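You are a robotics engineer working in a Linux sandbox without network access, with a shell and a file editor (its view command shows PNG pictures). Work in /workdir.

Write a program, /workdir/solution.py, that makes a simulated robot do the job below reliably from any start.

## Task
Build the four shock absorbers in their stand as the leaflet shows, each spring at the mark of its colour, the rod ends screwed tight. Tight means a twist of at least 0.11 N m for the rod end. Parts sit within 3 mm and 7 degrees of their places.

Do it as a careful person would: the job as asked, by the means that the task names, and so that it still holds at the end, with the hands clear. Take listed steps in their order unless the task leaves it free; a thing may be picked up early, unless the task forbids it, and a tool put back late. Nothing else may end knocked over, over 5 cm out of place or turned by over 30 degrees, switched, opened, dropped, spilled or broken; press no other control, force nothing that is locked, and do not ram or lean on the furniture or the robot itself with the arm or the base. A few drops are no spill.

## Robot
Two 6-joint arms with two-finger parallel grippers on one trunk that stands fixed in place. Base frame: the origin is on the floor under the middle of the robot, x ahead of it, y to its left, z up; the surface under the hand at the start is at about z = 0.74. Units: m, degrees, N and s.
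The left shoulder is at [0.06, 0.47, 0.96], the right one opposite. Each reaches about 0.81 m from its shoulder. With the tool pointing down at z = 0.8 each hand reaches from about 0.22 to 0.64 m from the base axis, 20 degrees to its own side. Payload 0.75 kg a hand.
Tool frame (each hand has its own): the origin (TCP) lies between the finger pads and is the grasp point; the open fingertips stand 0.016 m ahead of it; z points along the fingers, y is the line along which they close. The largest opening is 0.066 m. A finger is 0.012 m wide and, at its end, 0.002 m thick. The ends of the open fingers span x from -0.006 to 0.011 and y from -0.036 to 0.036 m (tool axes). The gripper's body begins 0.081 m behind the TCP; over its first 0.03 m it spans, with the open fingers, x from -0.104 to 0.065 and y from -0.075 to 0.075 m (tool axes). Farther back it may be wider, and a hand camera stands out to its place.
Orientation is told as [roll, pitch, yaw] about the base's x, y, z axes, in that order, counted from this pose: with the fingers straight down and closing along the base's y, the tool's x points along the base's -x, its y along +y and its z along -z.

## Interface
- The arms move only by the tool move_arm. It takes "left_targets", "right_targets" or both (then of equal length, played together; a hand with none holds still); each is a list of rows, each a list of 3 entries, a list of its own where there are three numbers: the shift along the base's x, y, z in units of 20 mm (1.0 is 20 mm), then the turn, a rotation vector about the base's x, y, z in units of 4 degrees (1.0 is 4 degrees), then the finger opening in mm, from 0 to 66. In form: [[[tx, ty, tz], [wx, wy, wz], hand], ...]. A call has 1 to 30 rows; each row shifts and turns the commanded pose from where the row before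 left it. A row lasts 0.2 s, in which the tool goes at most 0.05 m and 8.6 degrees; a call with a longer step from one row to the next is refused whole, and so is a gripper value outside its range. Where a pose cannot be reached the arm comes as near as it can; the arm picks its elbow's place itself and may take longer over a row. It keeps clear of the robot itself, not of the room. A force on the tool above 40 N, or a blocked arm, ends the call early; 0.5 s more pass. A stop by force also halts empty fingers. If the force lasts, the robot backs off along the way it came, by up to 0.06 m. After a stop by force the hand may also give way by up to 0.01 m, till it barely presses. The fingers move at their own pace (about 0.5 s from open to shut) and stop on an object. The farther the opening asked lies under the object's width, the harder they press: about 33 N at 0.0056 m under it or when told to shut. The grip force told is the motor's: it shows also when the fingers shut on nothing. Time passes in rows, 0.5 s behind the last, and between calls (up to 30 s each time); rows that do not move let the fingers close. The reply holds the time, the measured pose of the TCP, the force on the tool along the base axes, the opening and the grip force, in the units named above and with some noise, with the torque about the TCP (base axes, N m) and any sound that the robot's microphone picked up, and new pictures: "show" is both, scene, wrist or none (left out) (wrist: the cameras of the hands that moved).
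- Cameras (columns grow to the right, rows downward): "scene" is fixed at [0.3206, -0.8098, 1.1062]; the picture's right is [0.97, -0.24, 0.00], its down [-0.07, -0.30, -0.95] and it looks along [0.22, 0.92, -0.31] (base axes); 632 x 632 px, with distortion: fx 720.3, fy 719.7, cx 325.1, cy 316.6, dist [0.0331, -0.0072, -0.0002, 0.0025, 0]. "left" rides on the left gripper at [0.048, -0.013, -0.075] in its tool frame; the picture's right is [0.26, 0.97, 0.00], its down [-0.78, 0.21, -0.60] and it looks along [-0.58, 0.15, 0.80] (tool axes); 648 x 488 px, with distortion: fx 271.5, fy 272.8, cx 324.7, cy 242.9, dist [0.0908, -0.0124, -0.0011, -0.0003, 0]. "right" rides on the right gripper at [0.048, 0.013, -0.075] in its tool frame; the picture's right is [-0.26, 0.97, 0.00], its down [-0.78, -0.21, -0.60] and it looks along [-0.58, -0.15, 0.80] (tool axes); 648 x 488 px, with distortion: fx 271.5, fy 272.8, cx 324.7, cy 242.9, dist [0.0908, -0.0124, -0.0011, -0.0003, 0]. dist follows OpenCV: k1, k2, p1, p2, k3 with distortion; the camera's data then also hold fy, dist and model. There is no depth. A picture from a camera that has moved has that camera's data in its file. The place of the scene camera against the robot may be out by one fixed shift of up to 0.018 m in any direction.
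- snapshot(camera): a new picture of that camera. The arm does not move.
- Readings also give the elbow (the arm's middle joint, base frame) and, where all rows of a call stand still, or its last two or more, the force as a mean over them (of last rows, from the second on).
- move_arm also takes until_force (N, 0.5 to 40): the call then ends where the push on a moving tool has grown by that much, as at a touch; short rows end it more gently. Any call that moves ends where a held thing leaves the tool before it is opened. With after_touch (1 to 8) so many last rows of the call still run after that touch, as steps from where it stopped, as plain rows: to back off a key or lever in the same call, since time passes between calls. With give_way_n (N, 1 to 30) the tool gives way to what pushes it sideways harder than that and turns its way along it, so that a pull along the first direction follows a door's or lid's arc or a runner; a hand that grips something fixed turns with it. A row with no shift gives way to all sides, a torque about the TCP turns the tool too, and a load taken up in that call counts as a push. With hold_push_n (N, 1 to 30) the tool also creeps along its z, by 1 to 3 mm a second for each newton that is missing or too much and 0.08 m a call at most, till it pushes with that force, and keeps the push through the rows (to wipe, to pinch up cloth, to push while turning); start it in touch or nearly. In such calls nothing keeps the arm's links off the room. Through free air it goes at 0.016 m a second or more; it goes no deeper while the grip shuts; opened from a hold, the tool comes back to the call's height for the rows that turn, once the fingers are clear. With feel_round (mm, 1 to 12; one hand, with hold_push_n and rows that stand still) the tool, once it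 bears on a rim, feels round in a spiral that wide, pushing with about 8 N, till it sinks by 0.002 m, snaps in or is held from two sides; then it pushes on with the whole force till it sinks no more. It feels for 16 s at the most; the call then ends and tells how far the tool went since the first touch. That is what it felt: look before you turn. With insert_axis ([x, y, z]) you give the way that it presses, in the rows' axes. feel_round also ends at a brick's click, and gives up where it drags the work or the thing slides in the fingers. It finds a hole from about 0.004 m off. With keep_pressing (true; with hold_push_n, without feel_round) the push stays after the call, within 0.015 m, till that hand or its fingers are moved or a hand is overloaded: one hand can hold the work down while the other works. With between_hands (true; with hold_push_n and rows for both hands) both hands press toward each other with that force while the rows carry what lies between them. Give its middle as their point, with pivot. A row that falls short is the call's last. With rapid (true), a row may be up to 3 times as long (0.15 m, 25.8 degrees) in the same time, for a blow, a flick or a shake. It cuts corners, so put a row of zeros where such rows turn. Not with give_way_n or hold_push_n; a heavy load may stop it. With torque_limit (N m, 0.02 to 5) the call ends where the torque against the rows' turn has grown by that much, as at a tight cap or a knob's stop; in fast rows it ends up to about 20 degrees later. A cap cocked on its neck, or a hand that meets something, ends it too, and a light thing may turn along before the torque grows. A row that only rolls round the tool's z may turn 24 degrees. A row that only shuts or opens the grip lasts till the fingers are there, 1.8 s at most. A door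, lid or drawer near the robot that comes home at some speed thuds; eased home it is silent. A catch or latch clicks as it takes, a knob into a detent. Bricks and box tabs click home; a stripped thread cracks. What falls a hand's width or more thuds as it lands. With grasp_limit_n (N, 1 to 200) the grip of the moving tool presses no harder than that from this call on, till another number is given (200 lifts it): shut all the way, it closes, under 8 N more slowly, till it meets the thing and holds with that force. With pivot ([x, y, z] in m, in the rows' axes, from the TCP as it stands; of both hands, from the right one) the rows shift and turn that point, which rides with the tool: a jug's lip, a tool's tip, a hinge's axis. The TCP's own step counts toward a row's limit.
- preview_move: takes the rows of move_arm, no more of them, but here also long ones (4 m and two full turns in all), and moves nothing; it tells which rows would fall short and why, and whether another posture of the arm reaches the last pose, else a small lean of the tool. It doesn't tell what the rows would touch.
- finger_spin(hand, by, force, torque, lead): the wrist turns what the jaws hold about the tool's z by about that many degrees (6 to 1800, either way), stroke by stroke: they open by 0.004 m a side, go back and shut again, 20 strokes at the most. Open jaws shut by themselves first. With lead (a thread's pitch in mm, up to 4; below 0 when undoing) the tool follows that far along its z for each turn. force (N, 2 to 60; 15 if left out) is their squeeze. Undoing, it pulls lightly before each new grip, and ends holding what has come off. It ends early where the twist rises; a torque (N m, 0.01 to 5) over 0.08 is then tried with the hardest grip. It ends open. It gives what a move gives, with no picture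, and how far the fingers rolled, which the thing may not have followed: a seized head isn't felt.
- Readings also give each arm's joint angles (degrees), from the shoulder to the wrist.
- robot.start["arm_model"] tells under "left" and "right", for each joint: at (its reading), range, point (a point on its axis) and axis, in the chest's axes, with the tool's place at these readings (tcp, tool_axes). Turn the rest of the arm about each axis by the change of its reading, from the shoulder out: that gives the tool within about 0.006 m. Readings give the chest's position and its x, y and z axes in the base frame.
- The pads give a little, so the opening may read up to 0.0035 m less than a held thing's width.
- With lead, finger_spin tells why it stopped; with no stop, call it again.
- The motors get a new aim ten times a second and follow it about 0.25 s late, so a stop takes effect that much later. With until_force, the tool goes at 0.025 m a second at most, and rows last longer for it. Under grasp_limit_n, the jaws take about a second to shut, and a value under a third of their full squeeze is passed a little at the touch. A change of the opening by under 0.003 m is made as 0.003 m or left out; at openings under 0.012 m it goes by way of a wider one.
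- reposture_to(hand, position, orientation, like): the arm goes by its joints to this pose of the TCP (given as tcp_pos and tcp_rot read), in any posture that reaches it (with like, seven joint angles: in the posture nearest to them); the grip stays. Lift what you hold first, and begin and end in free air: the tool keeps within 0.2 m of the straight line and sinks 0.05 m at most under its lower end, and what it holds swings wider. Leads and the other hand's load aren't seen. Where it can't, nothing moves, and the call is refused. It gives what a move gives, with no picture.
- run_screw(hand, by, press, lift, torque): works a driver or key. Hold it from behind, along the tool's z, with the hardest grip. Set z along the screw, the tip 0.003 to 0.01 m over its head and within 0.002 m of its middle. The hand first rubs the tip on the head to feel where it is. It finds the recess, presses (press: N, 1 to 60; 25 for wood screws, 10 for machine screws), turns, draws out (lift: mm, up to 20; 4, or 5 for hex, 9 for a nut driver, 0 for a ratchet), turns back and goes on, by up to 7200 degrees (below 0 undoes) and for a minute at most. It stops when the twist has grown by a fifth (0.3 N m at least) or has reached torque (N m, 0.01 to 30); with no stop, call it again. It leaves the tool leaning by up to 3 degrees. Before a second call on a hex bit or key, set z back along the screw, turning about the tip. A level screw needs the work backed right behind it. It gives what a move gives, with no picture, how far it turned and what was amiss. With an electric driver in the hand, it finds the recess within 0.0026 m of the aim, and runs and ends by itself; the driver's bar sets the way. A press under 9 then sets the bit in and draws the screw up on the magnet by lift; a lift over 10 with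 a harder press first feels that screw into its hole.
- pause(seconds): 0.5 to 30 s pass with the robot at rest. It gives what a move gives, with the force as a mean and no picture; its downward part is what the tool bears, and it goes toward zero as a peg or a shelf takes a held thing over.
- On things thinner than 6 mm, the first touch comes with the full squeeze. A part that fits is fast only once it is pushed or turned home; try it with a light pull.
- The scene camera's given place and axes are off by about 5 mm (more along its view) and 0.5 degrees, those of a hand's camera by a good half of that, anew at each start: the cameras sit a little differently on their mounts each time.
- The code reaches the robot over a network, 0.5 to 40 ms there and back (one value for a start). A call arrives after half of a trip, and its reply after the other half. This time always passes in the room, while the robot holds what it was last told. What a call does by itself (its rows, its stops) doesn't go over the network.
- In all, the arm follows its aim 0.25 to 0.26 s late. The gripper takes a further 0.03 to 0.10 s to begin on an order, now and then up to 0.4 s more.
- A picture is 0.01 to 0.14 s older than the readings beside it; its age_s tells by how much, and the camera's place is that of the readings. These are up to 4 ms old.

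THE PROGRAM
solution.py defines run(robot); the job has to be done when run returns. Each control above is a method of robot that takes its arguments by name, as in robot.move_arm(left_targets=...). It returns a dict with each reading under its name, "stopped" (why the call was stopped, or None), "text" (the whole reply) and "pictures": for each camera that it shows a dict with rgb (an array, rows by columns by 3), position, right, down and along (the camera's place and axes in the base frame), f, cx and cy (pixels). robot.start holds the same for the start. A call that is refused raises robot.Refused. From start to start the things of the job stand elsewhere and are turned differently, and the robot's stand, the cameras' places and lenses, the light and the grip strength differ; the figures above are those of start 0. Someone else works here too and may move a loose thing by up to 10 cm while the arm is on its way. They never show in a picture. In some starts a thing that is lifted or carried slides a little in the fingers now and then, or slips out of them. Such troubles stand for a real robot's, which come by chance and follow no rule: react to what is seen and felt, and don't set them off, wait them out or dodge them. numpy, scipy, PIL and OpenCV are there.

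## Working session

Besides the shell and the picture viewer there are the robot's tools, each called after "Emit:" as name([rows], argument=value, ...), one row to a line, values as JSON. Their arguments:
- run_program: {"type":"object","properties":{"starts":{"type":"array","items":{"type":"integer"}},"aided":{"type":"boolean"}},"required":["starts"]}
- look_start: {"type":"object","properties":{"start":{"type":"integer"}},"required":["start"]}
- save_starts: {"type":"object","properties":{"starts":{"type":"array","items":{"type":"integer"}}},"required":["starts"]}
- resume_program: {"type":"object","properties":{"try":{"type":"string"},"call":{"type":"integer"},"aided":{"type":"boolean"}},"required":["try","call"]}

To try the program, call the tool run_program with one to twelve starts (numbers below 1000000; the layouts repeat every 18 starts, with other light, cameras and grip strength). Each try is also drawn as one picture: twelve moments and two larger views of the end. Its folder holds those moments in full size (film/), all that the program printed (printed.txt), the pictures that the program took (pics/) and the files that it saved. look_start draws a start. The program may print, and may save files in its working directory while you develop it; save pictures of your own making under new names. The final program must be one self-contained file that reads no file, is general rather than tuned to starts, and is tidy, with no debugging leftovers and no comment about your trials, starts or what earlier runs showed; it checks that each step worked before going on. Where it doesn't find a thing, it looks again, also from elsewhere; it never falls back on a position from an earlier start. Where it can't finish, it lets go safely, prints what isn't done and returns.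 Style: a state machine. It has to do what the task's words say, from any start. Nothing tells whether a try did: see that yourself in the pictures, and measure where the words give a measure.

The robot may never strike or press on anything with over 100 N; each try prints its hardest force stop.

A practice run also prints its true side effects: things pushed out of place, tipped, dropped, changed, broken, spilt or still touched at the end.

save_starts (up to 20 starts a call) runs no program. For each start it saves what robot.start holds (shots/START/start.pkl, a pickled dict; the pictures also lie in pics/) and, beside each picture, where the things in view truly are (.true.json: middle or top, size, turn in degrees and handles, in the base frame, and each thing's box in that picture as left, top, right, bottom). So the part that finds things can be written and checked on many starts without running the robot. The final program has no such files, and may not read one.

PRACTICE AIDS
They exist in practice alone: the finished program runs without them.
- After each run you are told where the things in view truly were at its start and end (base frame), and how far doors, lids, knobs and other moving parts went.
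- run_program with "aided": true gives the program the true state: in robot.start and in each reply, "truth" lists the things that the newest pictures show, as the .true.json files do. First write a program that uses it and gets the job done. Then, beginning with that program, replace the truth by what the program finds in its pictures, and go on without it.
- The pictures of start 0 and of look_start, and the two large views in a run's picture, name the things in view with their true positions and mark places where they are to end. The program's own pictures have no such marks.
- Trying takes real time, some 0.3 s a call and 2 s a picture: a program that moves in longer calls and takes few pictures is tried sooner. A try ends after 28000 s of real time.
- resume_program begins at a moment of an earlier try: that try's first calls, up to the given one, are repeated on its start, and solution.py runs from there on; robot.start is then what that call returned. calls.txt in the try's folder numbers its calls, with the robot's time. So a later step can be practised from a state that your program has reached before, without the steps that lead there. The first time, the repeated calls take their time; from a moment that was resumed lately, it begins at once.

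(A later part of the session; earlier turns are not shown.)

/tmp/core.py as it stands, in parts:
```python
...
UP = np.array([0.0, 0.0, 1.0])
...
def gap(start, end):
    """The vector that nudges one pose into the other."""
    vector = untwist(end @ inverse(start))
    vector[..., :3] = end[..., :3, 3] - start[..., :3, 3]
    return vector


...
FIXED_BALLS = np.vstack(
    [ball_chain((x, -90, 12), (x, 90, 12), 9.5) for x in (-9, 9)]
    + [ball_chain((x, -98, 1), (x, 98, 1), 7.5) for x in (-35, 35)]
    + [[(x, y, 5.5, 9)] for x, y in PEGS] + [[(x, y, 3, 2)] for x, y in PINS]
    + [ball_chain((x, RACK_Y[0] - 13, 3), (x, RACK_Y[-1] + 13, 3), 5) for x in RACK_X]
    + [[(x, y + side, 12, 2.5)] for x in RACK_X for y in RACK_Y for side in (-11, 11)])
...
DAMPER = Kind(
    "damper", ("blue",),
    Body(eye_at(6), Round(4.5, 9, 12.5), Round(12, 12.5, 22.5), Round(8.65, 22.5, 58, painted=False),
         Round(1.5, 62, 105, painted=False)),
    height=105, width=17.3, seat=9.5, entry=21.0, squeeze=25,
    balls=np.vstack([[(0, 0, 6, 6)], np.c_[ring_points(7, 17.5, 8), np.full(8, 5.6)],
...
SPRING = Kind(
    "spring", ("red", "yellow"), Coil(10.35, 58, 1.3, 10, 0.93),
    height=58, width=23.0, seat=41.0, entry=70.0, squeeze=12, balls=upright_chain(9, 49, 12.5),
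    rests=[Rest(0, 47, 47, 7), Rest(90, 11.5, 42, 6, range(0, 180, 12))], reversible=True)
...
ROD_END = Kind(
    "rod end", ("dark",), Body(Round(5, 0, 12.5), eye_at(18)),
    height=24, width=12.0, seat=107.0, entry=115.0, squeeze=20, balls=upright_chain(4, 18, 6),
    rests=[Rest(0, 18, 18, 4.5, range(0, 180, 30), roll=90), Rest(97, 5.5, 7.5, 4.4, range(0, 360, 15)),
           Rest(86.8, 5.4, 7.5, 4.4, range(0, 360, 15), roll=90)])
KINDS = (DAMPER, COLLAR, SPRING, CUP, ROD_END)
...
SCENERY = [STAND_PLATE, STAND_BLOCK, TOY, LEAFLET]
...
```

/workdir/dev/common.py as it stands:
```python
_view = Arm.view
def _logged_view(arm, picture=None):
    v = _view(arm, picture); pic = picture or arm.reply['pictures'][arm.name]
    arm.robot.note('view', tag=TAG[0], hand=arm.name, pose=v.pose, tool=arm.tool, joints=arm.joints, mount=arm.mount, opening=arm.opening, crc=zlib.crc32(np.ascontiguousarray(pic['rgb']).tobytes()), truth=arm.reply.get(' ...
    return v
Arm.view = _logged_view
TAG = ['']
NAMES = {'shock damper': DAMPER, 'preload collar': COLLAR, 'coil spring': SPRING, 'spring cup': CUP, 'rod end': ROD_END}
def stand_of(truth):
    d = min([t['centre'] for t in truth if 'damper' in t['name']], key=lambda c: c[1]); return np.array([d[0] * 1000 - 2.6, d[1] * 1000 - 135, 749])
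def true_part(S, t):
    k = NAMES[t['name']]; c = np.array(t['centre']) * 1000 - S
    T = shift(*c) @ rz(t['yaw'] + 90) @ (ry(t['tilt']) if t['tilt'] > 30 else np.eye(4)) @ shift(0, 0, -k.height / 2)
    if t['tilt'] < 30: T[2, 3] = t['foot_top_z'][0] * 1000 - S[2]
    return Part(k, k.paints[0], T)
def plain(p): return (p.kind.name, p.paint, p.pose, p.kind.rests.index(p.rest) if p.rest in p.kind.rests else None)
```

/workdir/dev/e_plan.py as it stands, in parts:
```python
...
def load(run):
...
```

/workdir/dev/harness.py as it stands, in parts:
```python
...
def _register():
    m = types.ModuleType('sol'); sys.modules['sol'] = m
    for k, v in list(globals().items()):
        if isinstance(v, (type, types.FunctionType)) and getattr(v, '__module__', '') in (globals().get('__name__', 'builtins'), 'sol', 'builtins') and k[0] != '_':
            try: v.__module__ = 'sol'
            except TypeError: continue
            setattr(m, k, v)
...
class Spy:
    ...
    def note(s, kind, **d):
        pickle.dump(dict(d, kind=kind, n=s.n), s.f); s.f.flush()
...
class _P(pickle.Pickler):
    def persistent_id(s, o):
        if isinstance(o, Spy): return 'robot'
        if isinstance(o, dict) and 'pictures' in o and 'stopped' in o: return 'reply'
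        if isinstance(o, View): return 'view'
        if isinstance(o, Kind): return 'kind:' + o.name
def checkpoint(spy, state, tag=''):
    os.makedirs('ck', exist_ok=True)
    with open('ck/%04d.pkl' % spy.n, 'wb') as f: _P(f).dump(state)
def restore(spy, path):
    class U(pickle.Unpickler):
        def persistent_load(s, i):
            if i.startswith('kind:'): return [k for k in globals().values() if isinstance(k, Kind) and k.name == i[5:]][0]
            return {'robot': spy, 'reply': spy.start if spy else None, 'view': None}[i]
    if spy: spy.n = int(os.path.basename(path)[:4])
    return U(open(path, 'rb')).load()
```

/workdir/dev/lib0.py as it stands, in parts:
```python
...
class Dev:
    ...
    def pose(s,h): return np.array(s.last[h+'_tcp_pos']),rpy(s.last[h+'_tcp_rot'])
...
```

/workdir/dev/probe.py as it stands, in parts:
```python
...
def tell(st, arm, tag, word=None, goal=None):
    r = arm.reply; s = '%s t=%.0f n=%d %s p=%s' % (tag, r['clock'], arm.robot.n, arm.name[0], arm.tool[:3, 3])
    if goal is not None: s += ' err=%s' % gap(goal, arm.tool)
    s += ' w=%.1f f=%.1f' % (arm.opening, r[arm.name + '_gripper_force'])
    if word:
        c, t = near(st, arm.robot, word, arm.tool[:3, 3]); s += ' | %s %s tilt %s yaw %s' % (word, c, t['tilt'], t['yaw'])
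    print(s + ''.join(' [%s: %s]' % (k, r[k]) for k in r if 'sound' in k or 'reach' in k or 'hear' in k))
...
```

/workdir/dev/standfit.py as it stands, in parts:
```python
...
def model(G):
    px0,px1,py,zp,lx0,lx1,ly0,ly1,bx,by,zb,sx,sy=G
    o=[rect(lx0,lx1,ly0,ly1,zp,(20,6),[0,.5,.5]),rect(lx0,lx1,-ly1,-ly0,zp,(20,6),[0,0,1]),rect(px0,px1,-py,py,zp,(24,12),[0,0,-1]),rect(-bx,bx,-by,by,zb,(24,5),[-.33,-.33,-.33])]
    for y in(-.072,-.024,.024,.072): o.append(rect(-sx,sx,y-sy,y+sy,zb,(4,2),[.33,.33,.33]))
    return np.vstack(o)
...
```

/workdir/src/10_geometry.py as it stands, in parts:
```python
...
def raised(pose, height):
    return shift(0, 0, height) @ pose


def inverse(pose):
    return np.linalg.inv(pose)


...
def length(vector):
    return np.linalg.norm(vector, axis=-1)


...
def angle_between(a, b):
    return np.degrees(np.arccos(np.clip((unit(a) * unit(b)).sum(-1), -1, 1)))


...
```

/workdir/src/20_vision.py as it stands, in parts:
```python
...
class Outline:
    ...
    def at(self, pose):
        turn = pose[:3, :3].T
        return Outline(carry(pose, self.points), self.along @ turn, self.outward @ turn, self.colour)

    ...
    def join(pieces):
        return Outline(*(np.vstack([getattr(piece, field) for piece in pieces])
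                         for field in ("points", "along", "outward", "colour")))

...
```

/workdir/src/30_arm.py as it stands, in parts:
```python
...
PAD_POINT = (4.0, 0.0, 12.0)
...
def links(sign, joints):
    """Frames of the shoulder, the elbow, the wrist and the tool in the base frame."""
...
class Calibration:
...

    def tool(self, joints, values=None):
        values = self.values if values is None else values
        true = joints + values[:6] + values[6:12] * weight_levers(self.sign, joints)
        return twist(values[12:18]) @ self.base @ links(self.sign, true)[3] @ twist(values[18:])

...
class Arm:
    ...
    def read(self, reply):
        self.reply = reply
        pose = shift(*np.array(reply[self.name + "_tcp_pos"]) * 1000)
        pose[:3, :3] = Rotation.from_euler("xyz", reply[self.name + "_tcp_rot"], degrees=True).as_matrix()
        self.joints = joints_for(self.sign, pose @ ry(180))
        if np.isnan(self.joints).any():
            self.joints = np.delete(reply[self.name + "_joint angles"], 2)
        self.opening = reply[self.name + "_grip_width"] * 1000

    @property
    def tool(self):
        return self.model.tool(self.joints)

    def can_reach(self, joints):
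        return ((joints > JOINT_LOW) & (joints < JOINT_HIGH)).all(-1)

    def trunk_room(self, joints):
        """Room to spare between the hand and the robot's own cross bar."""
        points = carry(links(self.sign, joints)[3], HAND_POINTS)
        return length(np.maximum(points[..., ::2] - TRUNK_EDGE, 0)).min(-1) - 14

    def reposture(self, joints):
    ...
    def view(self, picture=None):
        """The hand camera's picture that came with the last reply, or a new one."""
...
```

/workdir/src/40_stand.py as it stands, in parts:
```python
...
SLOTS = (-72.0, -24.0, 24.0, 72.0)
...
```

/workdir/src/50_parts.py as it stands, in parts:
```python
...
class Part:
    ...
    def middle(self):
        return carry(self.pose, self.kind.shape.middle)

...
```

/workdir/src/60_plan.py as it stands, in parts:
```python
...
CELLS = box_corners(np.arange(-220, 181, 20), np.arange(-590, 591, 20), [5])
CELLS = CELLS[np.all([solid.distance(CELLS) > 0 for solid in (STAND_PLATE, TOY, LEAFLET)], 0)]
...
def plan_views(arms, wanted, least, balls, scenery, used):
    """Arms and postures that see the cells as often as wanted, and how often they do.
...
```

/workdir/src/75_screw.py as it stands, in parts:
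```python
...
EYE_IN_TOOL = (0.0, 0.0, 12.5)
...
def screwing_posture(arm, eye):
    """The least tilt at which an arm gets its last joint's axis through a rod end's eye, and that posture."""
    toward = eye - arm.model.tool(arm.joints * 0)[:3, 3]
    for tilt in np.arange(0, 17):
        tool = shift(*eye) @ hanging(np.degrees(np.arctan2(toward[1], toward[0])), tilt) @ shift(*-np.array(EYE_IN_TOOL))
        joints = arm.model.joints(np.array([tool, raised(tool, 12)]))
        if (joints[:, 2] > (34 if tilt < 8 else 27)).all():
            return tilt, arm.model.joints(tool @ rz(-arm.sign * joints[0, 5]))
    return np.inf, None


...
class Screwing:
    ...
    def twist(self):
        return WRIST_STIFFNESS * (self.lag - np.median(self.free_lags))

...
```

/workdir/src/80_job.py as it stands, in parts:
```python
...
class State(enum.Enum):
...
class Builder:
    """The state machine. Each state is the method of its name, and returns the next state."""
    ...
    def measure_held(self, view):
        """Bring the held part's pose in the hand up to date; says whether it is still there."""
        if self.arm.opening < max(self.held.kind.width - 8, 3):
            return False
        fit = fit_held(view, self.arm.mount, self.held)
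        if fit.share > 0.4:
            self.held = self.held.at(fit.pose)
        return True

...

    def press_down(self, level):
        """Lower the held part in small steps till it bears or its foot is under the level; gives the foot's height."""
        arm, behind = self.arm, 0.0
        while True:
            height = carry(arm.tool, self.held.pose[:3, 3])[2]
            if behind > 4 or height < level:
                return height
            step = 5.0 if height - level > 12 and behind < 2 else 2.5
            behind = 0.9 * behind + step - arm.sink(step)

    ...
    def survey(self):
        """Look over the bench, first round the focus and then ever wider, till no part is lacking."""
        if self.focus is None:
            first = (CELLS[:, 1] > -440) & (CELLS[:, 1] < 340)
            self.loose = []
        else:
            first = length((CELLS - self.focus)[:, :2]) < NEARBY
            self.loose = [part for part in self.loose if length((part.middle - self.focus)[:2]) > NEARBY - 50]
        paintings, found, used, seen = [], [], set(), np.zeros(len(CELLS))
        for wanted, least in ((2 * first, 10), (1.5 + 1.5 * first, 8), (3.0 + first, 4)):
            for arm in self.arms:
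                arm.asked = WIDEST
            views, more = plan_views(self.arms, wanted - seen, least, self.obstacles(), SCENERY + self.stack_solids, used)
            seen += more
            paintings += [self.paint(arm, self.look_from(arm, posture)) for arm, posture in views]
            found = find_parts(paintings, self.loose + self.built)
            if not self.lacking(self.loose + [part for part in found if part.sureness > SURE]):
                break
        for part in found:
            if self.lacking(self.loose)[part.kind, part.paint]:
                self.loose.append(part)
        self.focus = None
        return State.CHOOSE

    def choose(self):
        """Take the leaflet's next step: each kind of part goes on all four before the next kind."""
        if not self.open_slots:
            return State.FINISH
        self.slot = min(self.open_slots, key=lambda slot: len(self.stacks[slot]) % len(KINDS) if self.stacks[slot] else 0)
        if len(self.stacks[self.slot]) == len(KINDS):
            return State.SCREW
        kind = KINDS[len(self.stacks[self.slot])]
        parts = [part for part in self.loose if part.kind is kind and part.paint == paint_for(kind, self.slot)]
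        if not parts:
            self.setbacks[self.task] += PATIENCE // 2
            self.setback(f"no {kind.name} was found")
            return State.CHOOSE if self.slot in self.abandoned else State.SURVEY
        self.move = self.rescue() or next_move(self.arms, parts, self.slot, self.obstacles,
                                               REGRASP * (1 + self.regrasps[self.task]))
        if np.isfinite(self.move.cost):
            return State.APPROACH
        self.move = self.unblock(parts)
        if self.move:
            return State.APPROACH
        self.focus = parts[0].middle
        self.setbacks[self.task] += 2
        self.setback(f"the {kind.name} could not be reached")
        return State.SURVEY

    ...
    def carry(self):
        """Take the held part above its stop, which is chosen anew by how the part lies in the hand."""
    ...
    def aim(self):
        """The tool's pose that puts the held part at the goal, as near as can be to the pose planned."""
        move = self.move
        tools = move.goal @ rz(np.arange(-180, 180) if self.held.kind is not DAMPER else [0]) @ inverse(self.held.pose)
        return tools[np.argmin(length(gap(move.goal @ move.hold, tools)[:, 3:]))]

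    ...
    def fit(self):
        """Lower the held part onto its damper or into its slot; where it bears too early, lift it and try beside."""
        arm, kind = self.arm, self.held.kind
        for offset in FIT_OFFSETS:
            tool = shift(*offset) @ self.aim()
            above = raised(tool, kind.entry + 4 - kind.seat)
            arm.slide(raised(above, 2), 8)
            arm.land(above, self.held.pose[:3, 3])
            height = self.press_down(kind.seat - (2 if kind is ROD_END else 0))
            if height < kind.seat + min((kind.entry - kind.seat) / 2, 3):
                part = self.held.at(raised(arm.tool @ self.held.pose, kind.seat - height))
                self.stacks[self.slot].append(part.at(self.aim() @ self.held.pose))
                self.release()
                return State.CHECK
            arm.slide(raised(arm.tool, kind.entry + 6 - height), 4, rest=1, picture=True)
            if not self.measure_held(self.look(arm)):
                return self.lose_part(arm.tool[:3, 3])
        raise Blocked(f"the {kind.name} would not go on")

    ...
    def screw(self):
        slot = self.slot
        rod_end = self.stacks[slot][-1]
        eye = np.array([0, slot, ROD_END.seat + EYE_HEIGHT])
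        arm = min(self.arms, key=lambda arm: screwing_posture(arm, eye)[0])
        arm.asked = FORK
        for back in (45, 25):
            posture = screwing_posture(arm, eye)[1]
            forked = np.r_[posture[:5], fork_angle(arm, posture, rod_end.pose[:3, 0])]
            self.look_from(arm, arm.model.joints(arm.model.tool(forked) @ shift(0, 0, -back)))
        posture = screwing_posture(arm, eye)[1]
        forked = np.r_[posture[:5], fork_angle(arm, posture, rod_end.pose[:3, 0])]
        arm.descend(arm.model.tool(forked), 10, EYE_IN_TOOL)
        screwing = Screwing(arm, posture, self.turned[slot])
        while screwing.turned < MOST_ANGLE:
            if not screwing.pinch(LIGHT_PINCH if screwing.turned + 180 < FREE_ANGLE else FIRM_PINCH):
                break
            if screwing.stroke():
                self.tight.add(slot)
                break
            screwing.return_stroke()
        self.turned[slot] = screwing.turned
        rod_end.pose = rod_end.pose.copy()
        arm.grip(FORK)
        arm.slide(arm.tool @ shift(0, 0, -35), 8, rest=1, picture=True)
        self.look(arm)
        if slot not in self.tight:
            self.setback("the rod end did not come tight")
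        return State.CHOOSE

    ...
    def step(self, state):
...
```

```bash
cd /workdir; python - <<'EOF'
p='/workdir/src/80_job.py'; s=open(p).read()
s=s.replace("key=lambda slot: len(self.stacks[slot]) % len(KINDS) if self.stacks[slot] else 0)","key=lambda slot: len(self.stacks[slot]) % len(KINDS))")
s=s.replace('''                part = self.held.at(raised(arm.tool @ self.held.pose, kind.seat - height))
                self.stacks[self.slot].append(part.at(self.aim() @ self.held.pose))
''','''                self.stacks[self.slot].append(self.held.at(self.aim() @ self.held.pose))
''')
s=s.replace("        rod_end.pose = rod_end.pose.copy()\n","")
open(p,'w').write(s)
p='/workdir/src/75_screw.py'; s=open(p).read()
s=s.replace("toward = eye - arm.model.tool(arm.joints * 0)[:3, 3]","toward = eye - arm.model.shoulder")
open(p,'w').write(s)
p='/workdir/src/30_arm.py'; s=open(p).read()
s=s.replace('''    def tool(self, joints, values=None):''','''    @property
    def shoulder(self):
        return (twist(self.values[12:18]) @ self.base @ links(self.sign, np.zeros(6))[0])[:3, 3]

    def tool(self, joints, values=None):''')
open(p,'w').write(s)
p='/workdir/dev/harness.py'; s=open(p).read()
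s=s.replace('''        if isinstance(o, Kind): return 'kind:' + o.name
''','''        if isinstance(o, Kind): return 'kind:' + o.name
        if isinstance(o, State): return 'state:' + o.name
        if isinstance(o, Rest): return [ 'rest:%d:%d' % (i, k.rests.index(o)) for i, k in enumerate(KINDS) if o in k.rests][0]
''')
s=s.replace('''            return {'robot\'''','''            if i.startswith('state:'): return State[i[6:]]
            if i.startswith('rest:'): return KINDS[int(i.split(':')[1])].rests[int(i.split(':')[2])]
            return {'robot\'''')
open(p,'w').write(s)
EOF
cat > dev/main.py <<'EOF'
RESUME = ''
STOP_AT = None
B_ = [None]; TR = [None]
def tr(*a):
    TR[0].write(' '.join(str(x) for x in a) + '\n'); TR[0].flush()
def wrap(owner, name, after):
    get = (lambda: owner[name]) if isinstance(owner, dict) else (lambda: getattr(owner, name)); f = get()
    def g(*a, **k):
        r = f(*a, **k)
        try: after(r, *a, **k)
        except Exception: tr('logerr', traceback.format_exc()[-200:])
        return r
    if isinstance(owner, dict): owner[name] = g
    else: setattr(owner, name, g)
def tilt_of(T): return angle_between(T[:3, 2], -UP)
def true_near(kind, point):
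    spy = B_[0].robot; S = getattr(B_[0], 'S', None)
    if S is None or not spy.truth: return ''
    L = [(np.array(t['centre']) * 1000 - S, t) for t in spy.truth if NAMES.get(t['name']) is kind]
    if not L: return ''
    c, t = min(L, key=lambda a: length(a[0] - point))
    return 'true %s t%s y%s' % ((c - point).round(1), t['tilt'], t['yaw']) if length(c - point) < 25 else ''
def centre(p): return carry(p.pose, (0, 0, p.kind.height / 2))
def _track(r, painting, part):
    B_[0].robot.note('track', part=plain(part), seen=r and plain(r))
    tr('  track', None if r is None else '%s a%.0f rest%d' % ((centre(r) - centre(part)).round(1), angle_between(r.pose[:3, 2], part.pose[:3, 2]), r.kind.rests.index(r.rest)), true_near(part.kind, centre(r or part)))
def _held(r, view, mount, part):
    a = B_[0].arm; B_[0].robot.note('held', part=plain(part), fit=r.pose); w = part.at(a.tool @ r.pose); d = centre(part.at(r.pose)) - centre(part)
    tr('  held w%.1f share %.2f/%d d%s pitch %.1f' % (a.opening, r.share, r.sought, d.round(1), gap(part.pose, r.pose)[4] if part.kind is not SPRING else np.degrees(np.cross(part.pose[:3, 2], r.pose[:3, 2])[1])), 'tilt %.1f' % w.tilt, true_near(part.kind, centre(w)))
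_ss = sight_stand
def sight_stand(arm, view, *a):
    p = view.pose.copy(); T = arm.tool; ok = _ss(arm, view, *a)
    if TAG[0] not in ('SURVEY',): tr('  sight', ok and (carry(view.pose @ inverse(arm.mount), PAD_POINT) - carry(T, PAD_POINT)).round(1))
    if ok: arm.robot.note('sighted', pose=view.pose, tool=arm.tool)
    return ok
SINKS = []
def _sink(r, arm, depth, *a, **k): SINKS.append('%.1f/%.1f' % (r, depth))
def _press(r, B, level):
    f = carry(B.arm.tool, B.held.pose[:3, 3]); tr('  press', ' '.join(s.split('/')[0] if s.endswith('/5.0') else s.replace('/2.5', "'") for s in SINKS), 'foot', (f - [0, B.slot * (B.move.stop.rest is None), 0]).round(1)); SINKS.clear()
def _land(r, arm, goal, point=(0, 0, 0), *a, **k):
    SINKS.clear(); e = carry(arm.tool, point) - carry(goal, point)
    if not r or length(e) > 1.5: tr('  land', r, e.round(1))
def _descend(r, arm, goal, rise, point=PAD_POINT): tr('  descend', ' '.join(SINKS), (carry(arm.tool, point) - carry(goal, point)).round(1)); SINKS.clear()
def _setback(r, B, reason): tr('  SETBACK', reason); NOTES.append('%s:%s' % (TAG[0], reason[:50]))
LAGS = []
def _turn(r, s, d): LAGS.append('%.1f' % s.lag)
def _stroke(r, s):
    a = s.arm; e = carry(a.tool, EYE_IN_TOOL) - carry(a.model.tool(s.posture), EYE_IN_TOOL)
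    tr('  stroke %d' % s.turned, ' '.join(LAGS), 'w%.1f f%.0f' % (a.opening, a.reply[a.name + '_gripper_force']), e.round(1), r, true_near(ROD_END, np.array([0, B_[0].slot, 119])), true_near(DAMPER, np.array([0, B_[0].slot, 62]))); LAGS.clear()
def _pinch(r, s, o):
    if not r: tr('  pinch failed', s.arm.opening)
def _found(r, P, known=()): tr('  found in %d views:' % len(P), ' '.join('%s%s%.2f' % (p.kind.name[:2], p.middle.round().astype(int)[:2], p.sureness) for p in r))
NOTES = []
def run(robot):
    _register(); spy = Spy(robot); TR[0] = open('trace.txt', 'w'); G = globals()
    wrap(G, 'track', _track); wrap(G, 'fit_held', _held); wrap(G, 'find_parts', _found); wrap(Arm, 'sink', _sink); wrap(Arm, 'land', _land); wrap(Arm, 'descend', _descend)
    wrap(Builder, 'press_down', _press); wrap(Builder, 'setback', _setback); wrap(Screwing, 'turn', _turn); wrap(Screwing, 'stroke', _stroke); wrap(Screwing, 'pinch', _pinch)
    if RESUME: B, state = restore(spy, RESUME)
    else:
        B, state = Builder(spy), State.CALIBRATE
        B.S = stand_of(spy.start['truth']) if spy.start.get('truth') else None
    B_[0] = B; spy.note('stand', S=B.S); cpu = time.process_time()
    try:
        while state is not State.DONE:
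            TAG[0] = state.name; checkpoint(spy, (B, state)); line = '%s n%d t%.0f' % (state.name, spy.n, spy.last['clock'])
            if state is State.APPROACH:
                m = B.move; T = m.goal @ m.hold
                line = '\n' + line + ' %s %s slot %d cost %.1f at %s t%.0f pick %.0f%s put %.0f%s%s' % (m.arm.name, m.part.kind.name, B.slot, m.cost, m.part.middle.round(), m.part.tilt, tilt_of(m.grasp), 'ua'[int(m.grasp[2, 0] > 0)], tilt_of(T), 'ua'[int(T[2, 0] > 0)], ' -> %s' % m.goal[:3, 3].round() if m.stop.rest else '')
            if state is State.CHECK: p = B.stacks[B.slot][-1]; line += ' ' + true_near(p.kind, centre(p)); spy.note('check', slot=B.slot, part=plain(p))
            tr(line)
            if STOP_AT and eval(STOP_AT): break
            state = B.step(state)
    except Exception: print(traceback.format_exc()[-450:]); tr(traceback.format_exc())
    print('t%.0f cpu%.0f' % (spy.last['clock'], time.process_time() - cpu), [len(s) for s in B.stacks.values()], 'tight', len(B.tight), '; '.join(NOTES)[:400])
EOF
cat > mk.sh <<'EOF'
#!/bin/bash
# mk.sh [resume checkpoint] [stop expression]
cd /workdir; sed "s#^RESUME = ''#RESUME = '$1'#; s#^STOP_AT = None#STOP_AT = \"$2\"#" dev/main.py > /tmp/main.py; ./build.sh dev/common.py /tmp/main.py
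EOF
chmod +x mk.sh; ./mk.sh; cat > /tmp/t.py <<'EOF'
__name__='x'
exec(open('/workdir/dev/e_plan.py').read())
arms,loose=load('/workdir/runs/033_start108')
t=time.time(); first=(CELLS[:, 1] > -440) & (CELLS[:, 1] < 340); seen=np.zeros(len(CELLS)); used=set()
for wanted, least in ((2 * first, 10), (1.5 + 1.5 * first, 8), (3.0 + first, 4)):
    V,more=plan_views(arms,wanted-seen,least,FIXED_BALLS,SCENERY,used); seen+=more
    print(len(V),time.time()-t,np.percentile(seen[first],[0,2,5,10,50]),np.percentile(seen,[0,2,5,10,50]))
    if least==10:
        for a,q in V: print(a.name,q.round(),(a.model.tool(q)@a.mount)[:3,3].round())
        print(CELLS[first&(seen<0.9)][:,:2].tolist())
for y in SLOTS: print([screwing_posture(a,np.array([0,y,129.5])) for a in arms])
EOF
python /tmp/t.py
```

```text
17 0.30004072189331055 [0.   1.   1.44 2.   3.  ] [0.   0.   0.   0.   2.36]
left [ 30.   4. 116.  22.  48.  29.] [-170.  225.  245.]
left [ 41.  36.  61. -16.  67.  48.] [-30. 105. 245.]
left [ 39.   5. 111.  -0.  64. -43.] [-170.  285.  245.]
left [ 48.  23.  85.  -0.  73. -79.] [-100.  165.  245.]
left [ 53.  33.  69.  -0.  79. -75.] [-100.  105.  245.]
left [ 56.  45.  47.  -0.  88. -71.] [-100.   45.  245.]
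left [ 18.  34.  68.  -0.  79. -64.] [ 40. 345. 245.]
left [ 30.  19.  91.  -0.  70. -97.] [-30. 285. 245.]
left [  23.  -12.  131.   -0.   62. -104.] [-170.  405.  245.]
right [  2.   9. 109.  23.  62.   1.] [-100. -405.  245.]
right [ 24.   2. 119.  22.  52.  21.] [-170. -285.  245.]
right [44. 19. 92. -2. 73. 51.] [-170. -165.  245.]
right [42. 48. 41. -2. 77.  3.] [ -30. -105.  245.]
right [32. 38. 60. -2. 85. -7.] [ -30. -225.  245.]
right [ 17.  42.  53.  -2.  88. -21.] [  40. -345.  245.]
right [ 24.  -3. 122.  -2.  64. -59.] [-170. -405.  245.]
right [  15.  -13.  133.   -2.   63. -113.] [-170. -465.  245.]
[[-40.0, -110.0], [-40.0, 110.0], [-20.0, -110.0], [-20.0, 110.0], [0.0, -110.0], [0.0, 110.0], [20.0, -110.0], [20.0, 110.0], [40.0, -110.0], [40.0, 110.0], [160.0, 250.0], [180.0, 250.0]]
16 0.5462141036987305 [0.   2.08 2.95 3.1  4.63] [0.   1.09 1.78 2.24 4.  ]
12 0.772803783416748 [0.   3.17 3.98 4.22 5.84] [0.   2.29 3.   3.67 5.4 ]
[(inf, None), (np.int64(6), array([43.51, 53.81, 36.73, -1.72, 86.89, -0.  ]))]
[(inf, None), (np.int64(14), array([46.65, 56.06, 33.39, -1.73, 79.97,  0.  ]))]
[(np.int64(8), array([45.5 , 55.28, 33.64, -0.43, 83.73, -0.  ])), (inf, None)]
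[(np.int64(0), array([42.18, 53.54, 36.58, -0.43, 90.55, -0.  ])), (inf, None)]
```

```bash
cd /workdir; ls; wc -l src/*; cat mk.sh build.sh
```

```text
build.sh
dev
mk.sh
pics
runs
shots
solution.py
src
start0
   143 src/10_geometry.py
   190 src/20_vision.py
   342 src/30_arm.py
    70 src/40_stand.py
   126 src/45_shapes.py
   169 src/50_parts.py
   161 src/60_plan.py
   144 src/65_moves.py
   267 src/70_sight.py
    82 src/75_screw.py
   408 src/80_job.py
  2102 total
#!/bin/bash
# mk.sh [resume checkpoint] [stop expression]
cd /workdir; sed "s#^RESUME = ''#RESUME = '$1'#; s#^STOP_AT = None#STOP_AT = \"$2\"#" dev/main.py > /tmp/main.py; ./build.sh dev/common.py /tmp/main.py
#!/bin/bash
cd /workdir; cat src/[0-9]*.py > /tmp/core.py
if [ "$1" = final ]; then cp /tmp/core.py solution.py; else cat /tmp/core.py dev/harness.py "$@" > solution.py; fi
python -c "import ast;ast.parse(open('solution.py').read())"
```

```bash
cd /workdir; cat src/00* src/10* src/20*
```

```text
"""Build four shock absorbers in their stand.

Lengths are in mm, angles in degrees, poses are 4 x 4 matrices. The world frame sits on the board under
the middle of the stand: z up, y along the row of slots toward the red mark.
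"""
import collections
import copy
import enum
import itertools

import cv2
import numpy as np
from scipy.spatial import ConvexHull
from scipy.spatial.transform import Rotation

cv2.setNumThreads(1)
UP = np.array([0.0, 0.0, 1.0])


# ---------------------------------------------------------------- geometry

def spin(axis, degrees):
    """Turn about the x, y or z axis (0, 1, 2); takes arrays of angles too."""
    angle = np.radians(np.asarray(degrees, float))
    pose = np.tile(np.eye(4), angle.shape + (1, 1))
    i, j = (axis + 1) % 3, (axis + 2) % 3
    pose[..., i, i] = pose[..., j, j] = np.cos(angle)
    pose[..., j, i] = np.sin(angle)
    pose[..., i, j] = -np.sin(angle)
    return pose


def rx(degrees):
    return spin(0, degrees)


def ry(degrees):
    return spin(1, degrees)


def rz(degrees):
    return spin(2, degrees)


def shift(x, y, z):
    pose = np.eye(4)
    pose[:3, 3] = x, y, z
    return pose


def raised(pose, height):
    return shift(0, 0, height) @ pose


def inverse(pose):
    return np.linalg.inv(pose)


def carry(pose, points):
    """Points of a frame, given in that frame's parent."""
    return np.asarray(points, float) @ np.swapaxes(pose[..., :3, :3], -1, -2) + (
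        pose[..., None, :3, 3] if pose.ndim > 2 else pose[:3, 3])


def twist(vector):
    """Pose from a shift and a rotation vector."""
    pose = shift(*vector[:3])
    pose[:3, :3] = cv2.Rodrigues(np.radians(np.asarray(vector[3:], float)))[0]
    return pose


def untwist(pose):
    turn = Rotation.from_matrix(pose[..., :3, :3].reshape(-1, 3, 3)).as_rotvec(degrees=True)
    return np.concatenate([pose[..., :3, 3], turn.reshape(pose.shape[:-2] + (3,))], -1)


def nudged(pose, vector):
    """The pose shifted, and turned about its own origin, along its parent's axes."""
    moved = twist(np.r_[0, 0, 0, vector[3:]]) @ pose
    moved[:3, 3] = pose[:3, 3] + vector[:3]
    return moved


def gap(start, end):
    """The vector that nudges one pose into the other."""
    vector = untwist(end @ inverse(start))
    vector[..., :3] = end[..., :3, 3] - start[..., :3, 3]
    return vector


def length(vector):
    return np.linalg.norm(vector, axis=-1)


def unit(vector):
    return vector / np.maximum(length(vector), 1e-12)[..., None]


def angle_between(a, b):
    return np.degrees(np.arccos(np.clip((unit(a) * unit(b)).sum(-1), -1, 1)))


def box_corners(xs, ys, zs):
    return np.array(list(itertools.product(xs, ys, zs)), float)


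def ring_points(radius, z, count):
    angle = np.arange(count) * 2 * np.pi / count
    return np.c_[radius * np.cos(angle), radius * np.sin(angle), np.full(count, float(z))]


class Solid:
    """A convex body, kept as the planes of its faces."""

    def __init__(self, corners, planes=None):
        self.corners = np.asarray(corners, float)
        self.planes = np.unique(ConvexHull(corners).equations.round(6), axis=0) if planes is None else planes

    def at(self, pose):
        return Solid(carry(pose, self.corners), self.planes @ inverse(pose))

    def distance(self, points):
        """Distance from the nearest face's plane; negative inside."""
        return (points @ self.planes[:, :3].T + self.planes[:, 3]).max(-1)

    def hides(self, eye, points, margin):
        """Which lines of sight pass through the body grown by the margin."""
        room = margin - (self.planes[:, :3] @ eye + self.planes[:, 3])
        rate = (points - eye) @ self.planes[:, :3].T
        reach = room / np.where(abs(rate) < 1e-9, 1e-9, rate)
        enter = np.where(rate < 0, reach, 0).max(-1)
        leave = np.where(rate >= 0, reach, 1).min(-1)
        return np.maximum(enter, 0) < np.minimum(leave, 1)


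def box(xs, ys, zs):
    return Solid(box_corners(xs, ys, zs))


def drum(radius, low, high, sides=16):
    return Solid(np.vstack([ring_points(radius, low, sides), ring_points(radius, high, sides)]))


# ---------------------------------------------------------------- pictures

def sample(image, pixels):
    """Interpolated values of an image at an array of (column, row) places."""
    flat = pixels.reshape(-1, 2).astype(np.float32)
    padded = np.resize(flat, (len(flat) // 1024 + 1, 1024, 2))
    values = cv2.remap(image, padded, None, cv2.INTER_LINEAR, borderMode=cv2.BORDER_REPLICATE)
    return values.reshape((-1,) + image.shape[2:])[:len(flat)].reshape(pixels.shape[:-1] + image.shape[2:])


class View:
    """A picture, the pose of its camera, and the bodies known to be in the way."""

    def __init__(self, picture, pose, screens=()):
        self.rgb = np.asarray(picture["rgb"])[..., :3].astype(np.float32)
        self.focal = np.array([picture["f"], picture.get("fy", picture["f"])])
        self.centre = np.array([picture["cx"], picture["cy"]])
        self.lens = np.array(picture.get("dist", [0, 0, 0, 0, 0]), float)
        self.pose = pose
        self.screens = list(screens)

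    @property
    def eye(self):
        return self.pose[:3, 3]

    def move_to(self, pose):
        """Correct the camera's pose; the screens ride along."""
        change = pose @ inverse(self.pose)
        self.screens = [screen.at(change) for screen in self.screens]
        self.pose = pose

    def project(self, points):
        local = (points - self.eye) @ self.pose[:3, :3]
        depth = np.maximum(local[..., 2], 1e-3)
        x, y = np.clip(local[..., 0] / depth, -2, 2), np.clip(local[..., 1] / depth, -2, 2)
        k1, k2, p1, p2, k3 = self.lens
        r2 = np.minimum(x * x + y * y, 3.0)
        scale = 1 + r2 * (k1 + r2 * (k2 + r2 * k3))
        u = x * scale + 2 * p1 * x * y + p2 * (r2 + 2 * x * x)
        v = y * scale + 2 * p2 * x * y + p1 * (r2 + 2 * y * y)
        return np.stack([u, v], -1) * self.focal + self.centre

    def rays(self, pixels):
        matrix = np.array([[self.focal[0], 0, self.centre[0]], [0, self.focal[1], self.centre[1]], [0, 0, 1]])
        flat = cv2.undistortPointsIter(np.array(pixels, float).reshape(-1, 1, 2), matrix, self.lens, None, None,
                                       (cv2.TERM_CRITERIA_COUNT, 20, 0)).reshape(-1, 2)
        return np.c_[flat, np.ones(len(flat))] @ self.pose[:3, :3].T

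    def on_level(self, pixels, z):
        rays = self.rays(pixels)
        return self.eye + rays * (z - self.eye[2]) / np.minimum(rays[:, 2:], -1e-3)

    def shows(self, points, others=(), margin=1.0):
        """Which points lie in the picture with nothing known in front of them."""
        pixels = self.project(points)
        seen = ((pixels > 3) & (pixels < np.array(self.rgb.shape[1::-1]) - 4)).all(-1)
        for solid in itertools.chain(self.screens, others):
            seen[seen] = ~solid.hides(self.eye, points[seen], margin)
        return seen


class Outline:
    """Points on a body's edges, with the edge's direction, its outer side, and the change of colour across it.

    The colour is a weighting of red, green and blue that rises outward; all zeros stands for any change.
    """

    def __init__(self, points, along, outward, colour):
        self.points, self.along, self.outward, self.colour = (
            np.array(np.broadcast_to(np.asarray(a, float), np.shape(points))) for a in (points, along, outward, colour))

    def __getitem__(self, keep):
        return Outline(self.points[keep], self.along[keep], self.outward[keep], self.colour[keep])

    def __len__(self):
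        return len(self.points)

    def at(self, pose):
        turn = pose[:3, :3].T
        return Outline(carry(pose, self.points), self.along @ turn, self.outward @ turn, self.colour)

    @staticmethod
    def join(pieces):
        return Outline(*(np.vstack([getattr(piece, field) for piece in pieces])
                         for field in ("points", "along", "outward", "colour")))

    @staticmethod
    def line(start, end, count, outward, colour):
        start, end = np.array(start, float), np.array(end, float)
        return Outline(np.linspace(start, end, count + 2)[1:-1], unit(end - start), outward, colour)

    @staticmethod
    def rectangle(xs, ys, z, counts, colour):
        return Outline.join(
            [Outline.line((x, ys[0], z), (x, ys[1], z), counts[0], (side, 0, 0), colour) for x, side in zip(xs, (-1, 1))]
            + [Outline.line((xs[0], y, z), (xs[1], y, z), counts[1], (0, side, 0), colour) for y, side in zip(ys, (-1, 1))])

    def traced(self, view):
        """Pixels, and unit vectors along and across the edge in the picture."""
        pixels = view.project(self.points)
        along = unit(view.project(self.points + 0.1 * self.along) - pixels)
        across = along[:, ::-1] * [1, -1]
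        side = ((view.project(self.points + 0.1 * self.outward) - pixels) * across).sum(1)
        return pixels, along, across * np.where(side < 0, -1, 1)[:, None]


ANY = np.zeros(3)
LIGHTER = np.full(3, 0.5)
DARKER = -LIGHTER
EDGE_STEP = 0.5


def edge_profiles(view, outline, radius):
    """Strength of the expected edge at offsets across each outline point."""
    pixels, along, across = outline.traced(view)
    offsets = np.arange(-radius - 1.5, radius + 1.51, EDGE_STEP)
    places = pixels[:, None] + across[:, None] * offsets[:, None]
    profile = sum(sample(view.rgb, places + k * along[:, None]) for k in (-1, 0, 1)) / 3
    change = profile[:, 2:] - profile[:, :-2]
    signed = (change * outline.colour[:, None]).sum(2)
    strength = np.where(outline.colour.any(1)[:, None], signed, length(change))
    return pixels, across, offsets[1:-1], strength


def find_edges(view, outline, radius, weakest=4.0):
    """The edge nearest each outline point: where it is, the way across it, and whether there is one."""
    pixels, across, offsets, strength = edge_profiles(view, outline, radius)
    before, here, after = strength[:, :-2], strength[:, 1:-1], strength[:, 2:]
    peaks = np.where((here >= before) & (here >= after) & (here > weakest), np.sqrt(abs(here)), 0)
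    rows = np.arange(len(pixels))
    best = np.argmax(peaks * np.exp(-0.5 * (offsets[1:-1] / radius) ** 2), 1)
    a, b, c = before[rows, best], here[rows, best], after[rows, best]
    offset = offsets[1:-1][best] + EDGE_STEP * np.clip((a - c) / (2 * (a - 2 * b + c) - 1e-9), -1, 1)
    return pixels + across * offset[:, None], across, peaks[rows, best] > 0


def edge_slopes(view, points, across, pivot):
    """Pixels across the edge for each mm and degree by which the body is nudged."""
    pixels = view.project(points)
    slope = np.stack([((view.project(points + 0.01 * e) - pixels) * across).sum(1) / 0.01 for e in np.eye(3)], 1)
    return np.hstack([slope, np.radians(np.cross(points - pivot, slope))])


class Fit:
    """A pose, its covariance as a nudge, and how many outline points were looked for and found."""

    def __init__(self, pose, spread, sought=0, found=0):
        self.pose, self.sought, self.found = pose, sought, found
        self.spread = np.diag(np.square(spread)) if np.ndim(spread) == 1 else spread

    @property
    def share(self):
        return self.found / max(self.sought, 1)

    def merit(self):
        return self.found * self.share


EDGE_NOISE = 0.7
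TURN_DAMPING = np.diag([0, 0, 0, 0.06, 0.06, 0.06, 0])


def fit_outline(view, outline_at, guess, radii, weakest=4.0, swell=0.01):
    """Pull a pose onto the picture's edges, in ever narrower searches; outline_at gives the visible outline.

    Blur may move all edges outward or inward alike, by about swell pixels.
    """
    prior = np.diag(np.full(7, swell ** -2.0))
    prior[:6, :6] = np.linalg.inv(guess.spread)
    pose, growth, weight, miss, outline = guess.pose, 0.0, prior, np.zeros(0), ()
    for radius in radii:
        outline = outline_at(pose)
        if len(outline) < 6:
            return Fit(guess.pose, guess.spread)
        targets, across, present = find_edges(view, outline, radius, weakest)
        own = carry(inverse(pose), outline.points[present])
        targets, across = targets[present], across[present]
        for scale in (radius / 2, radius / 3, radius / 4, radius / 4):
            points = carry(pose, own)
            miss = ((targets - view.project(points)) * across).sum(1) - growth
            slopes = np.c_[edge_slopes(view, points, across, pose[:3, 3]), np.ones(len(points))]
            trust = 1 / (1 + (miss / scale) ** 2) / max(EDGE_NOISE, scale) ** 2
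            weight = prior + slopes.T @ (slopes * trust[:, None])
            pull = slopes.T @ (miss * trust) + prior @ np.r_[gap(pose, guess.pose), -growth]
            step = np.linalg.solve(weight + TURN_DAMPING, pull)
            pose, growth = nudged(pose, step[:6]), growth + step[6]
    close = max(0.8, 0.45 * view.focal[0] / length(pose[:3, 3] - view.eye))
    return Fit(pose, np.linalg.inv(weight)[:6, :6], len(outline), int((abs(miss) < close).sum()))

cat: 'src/00*': No such file or directory
```

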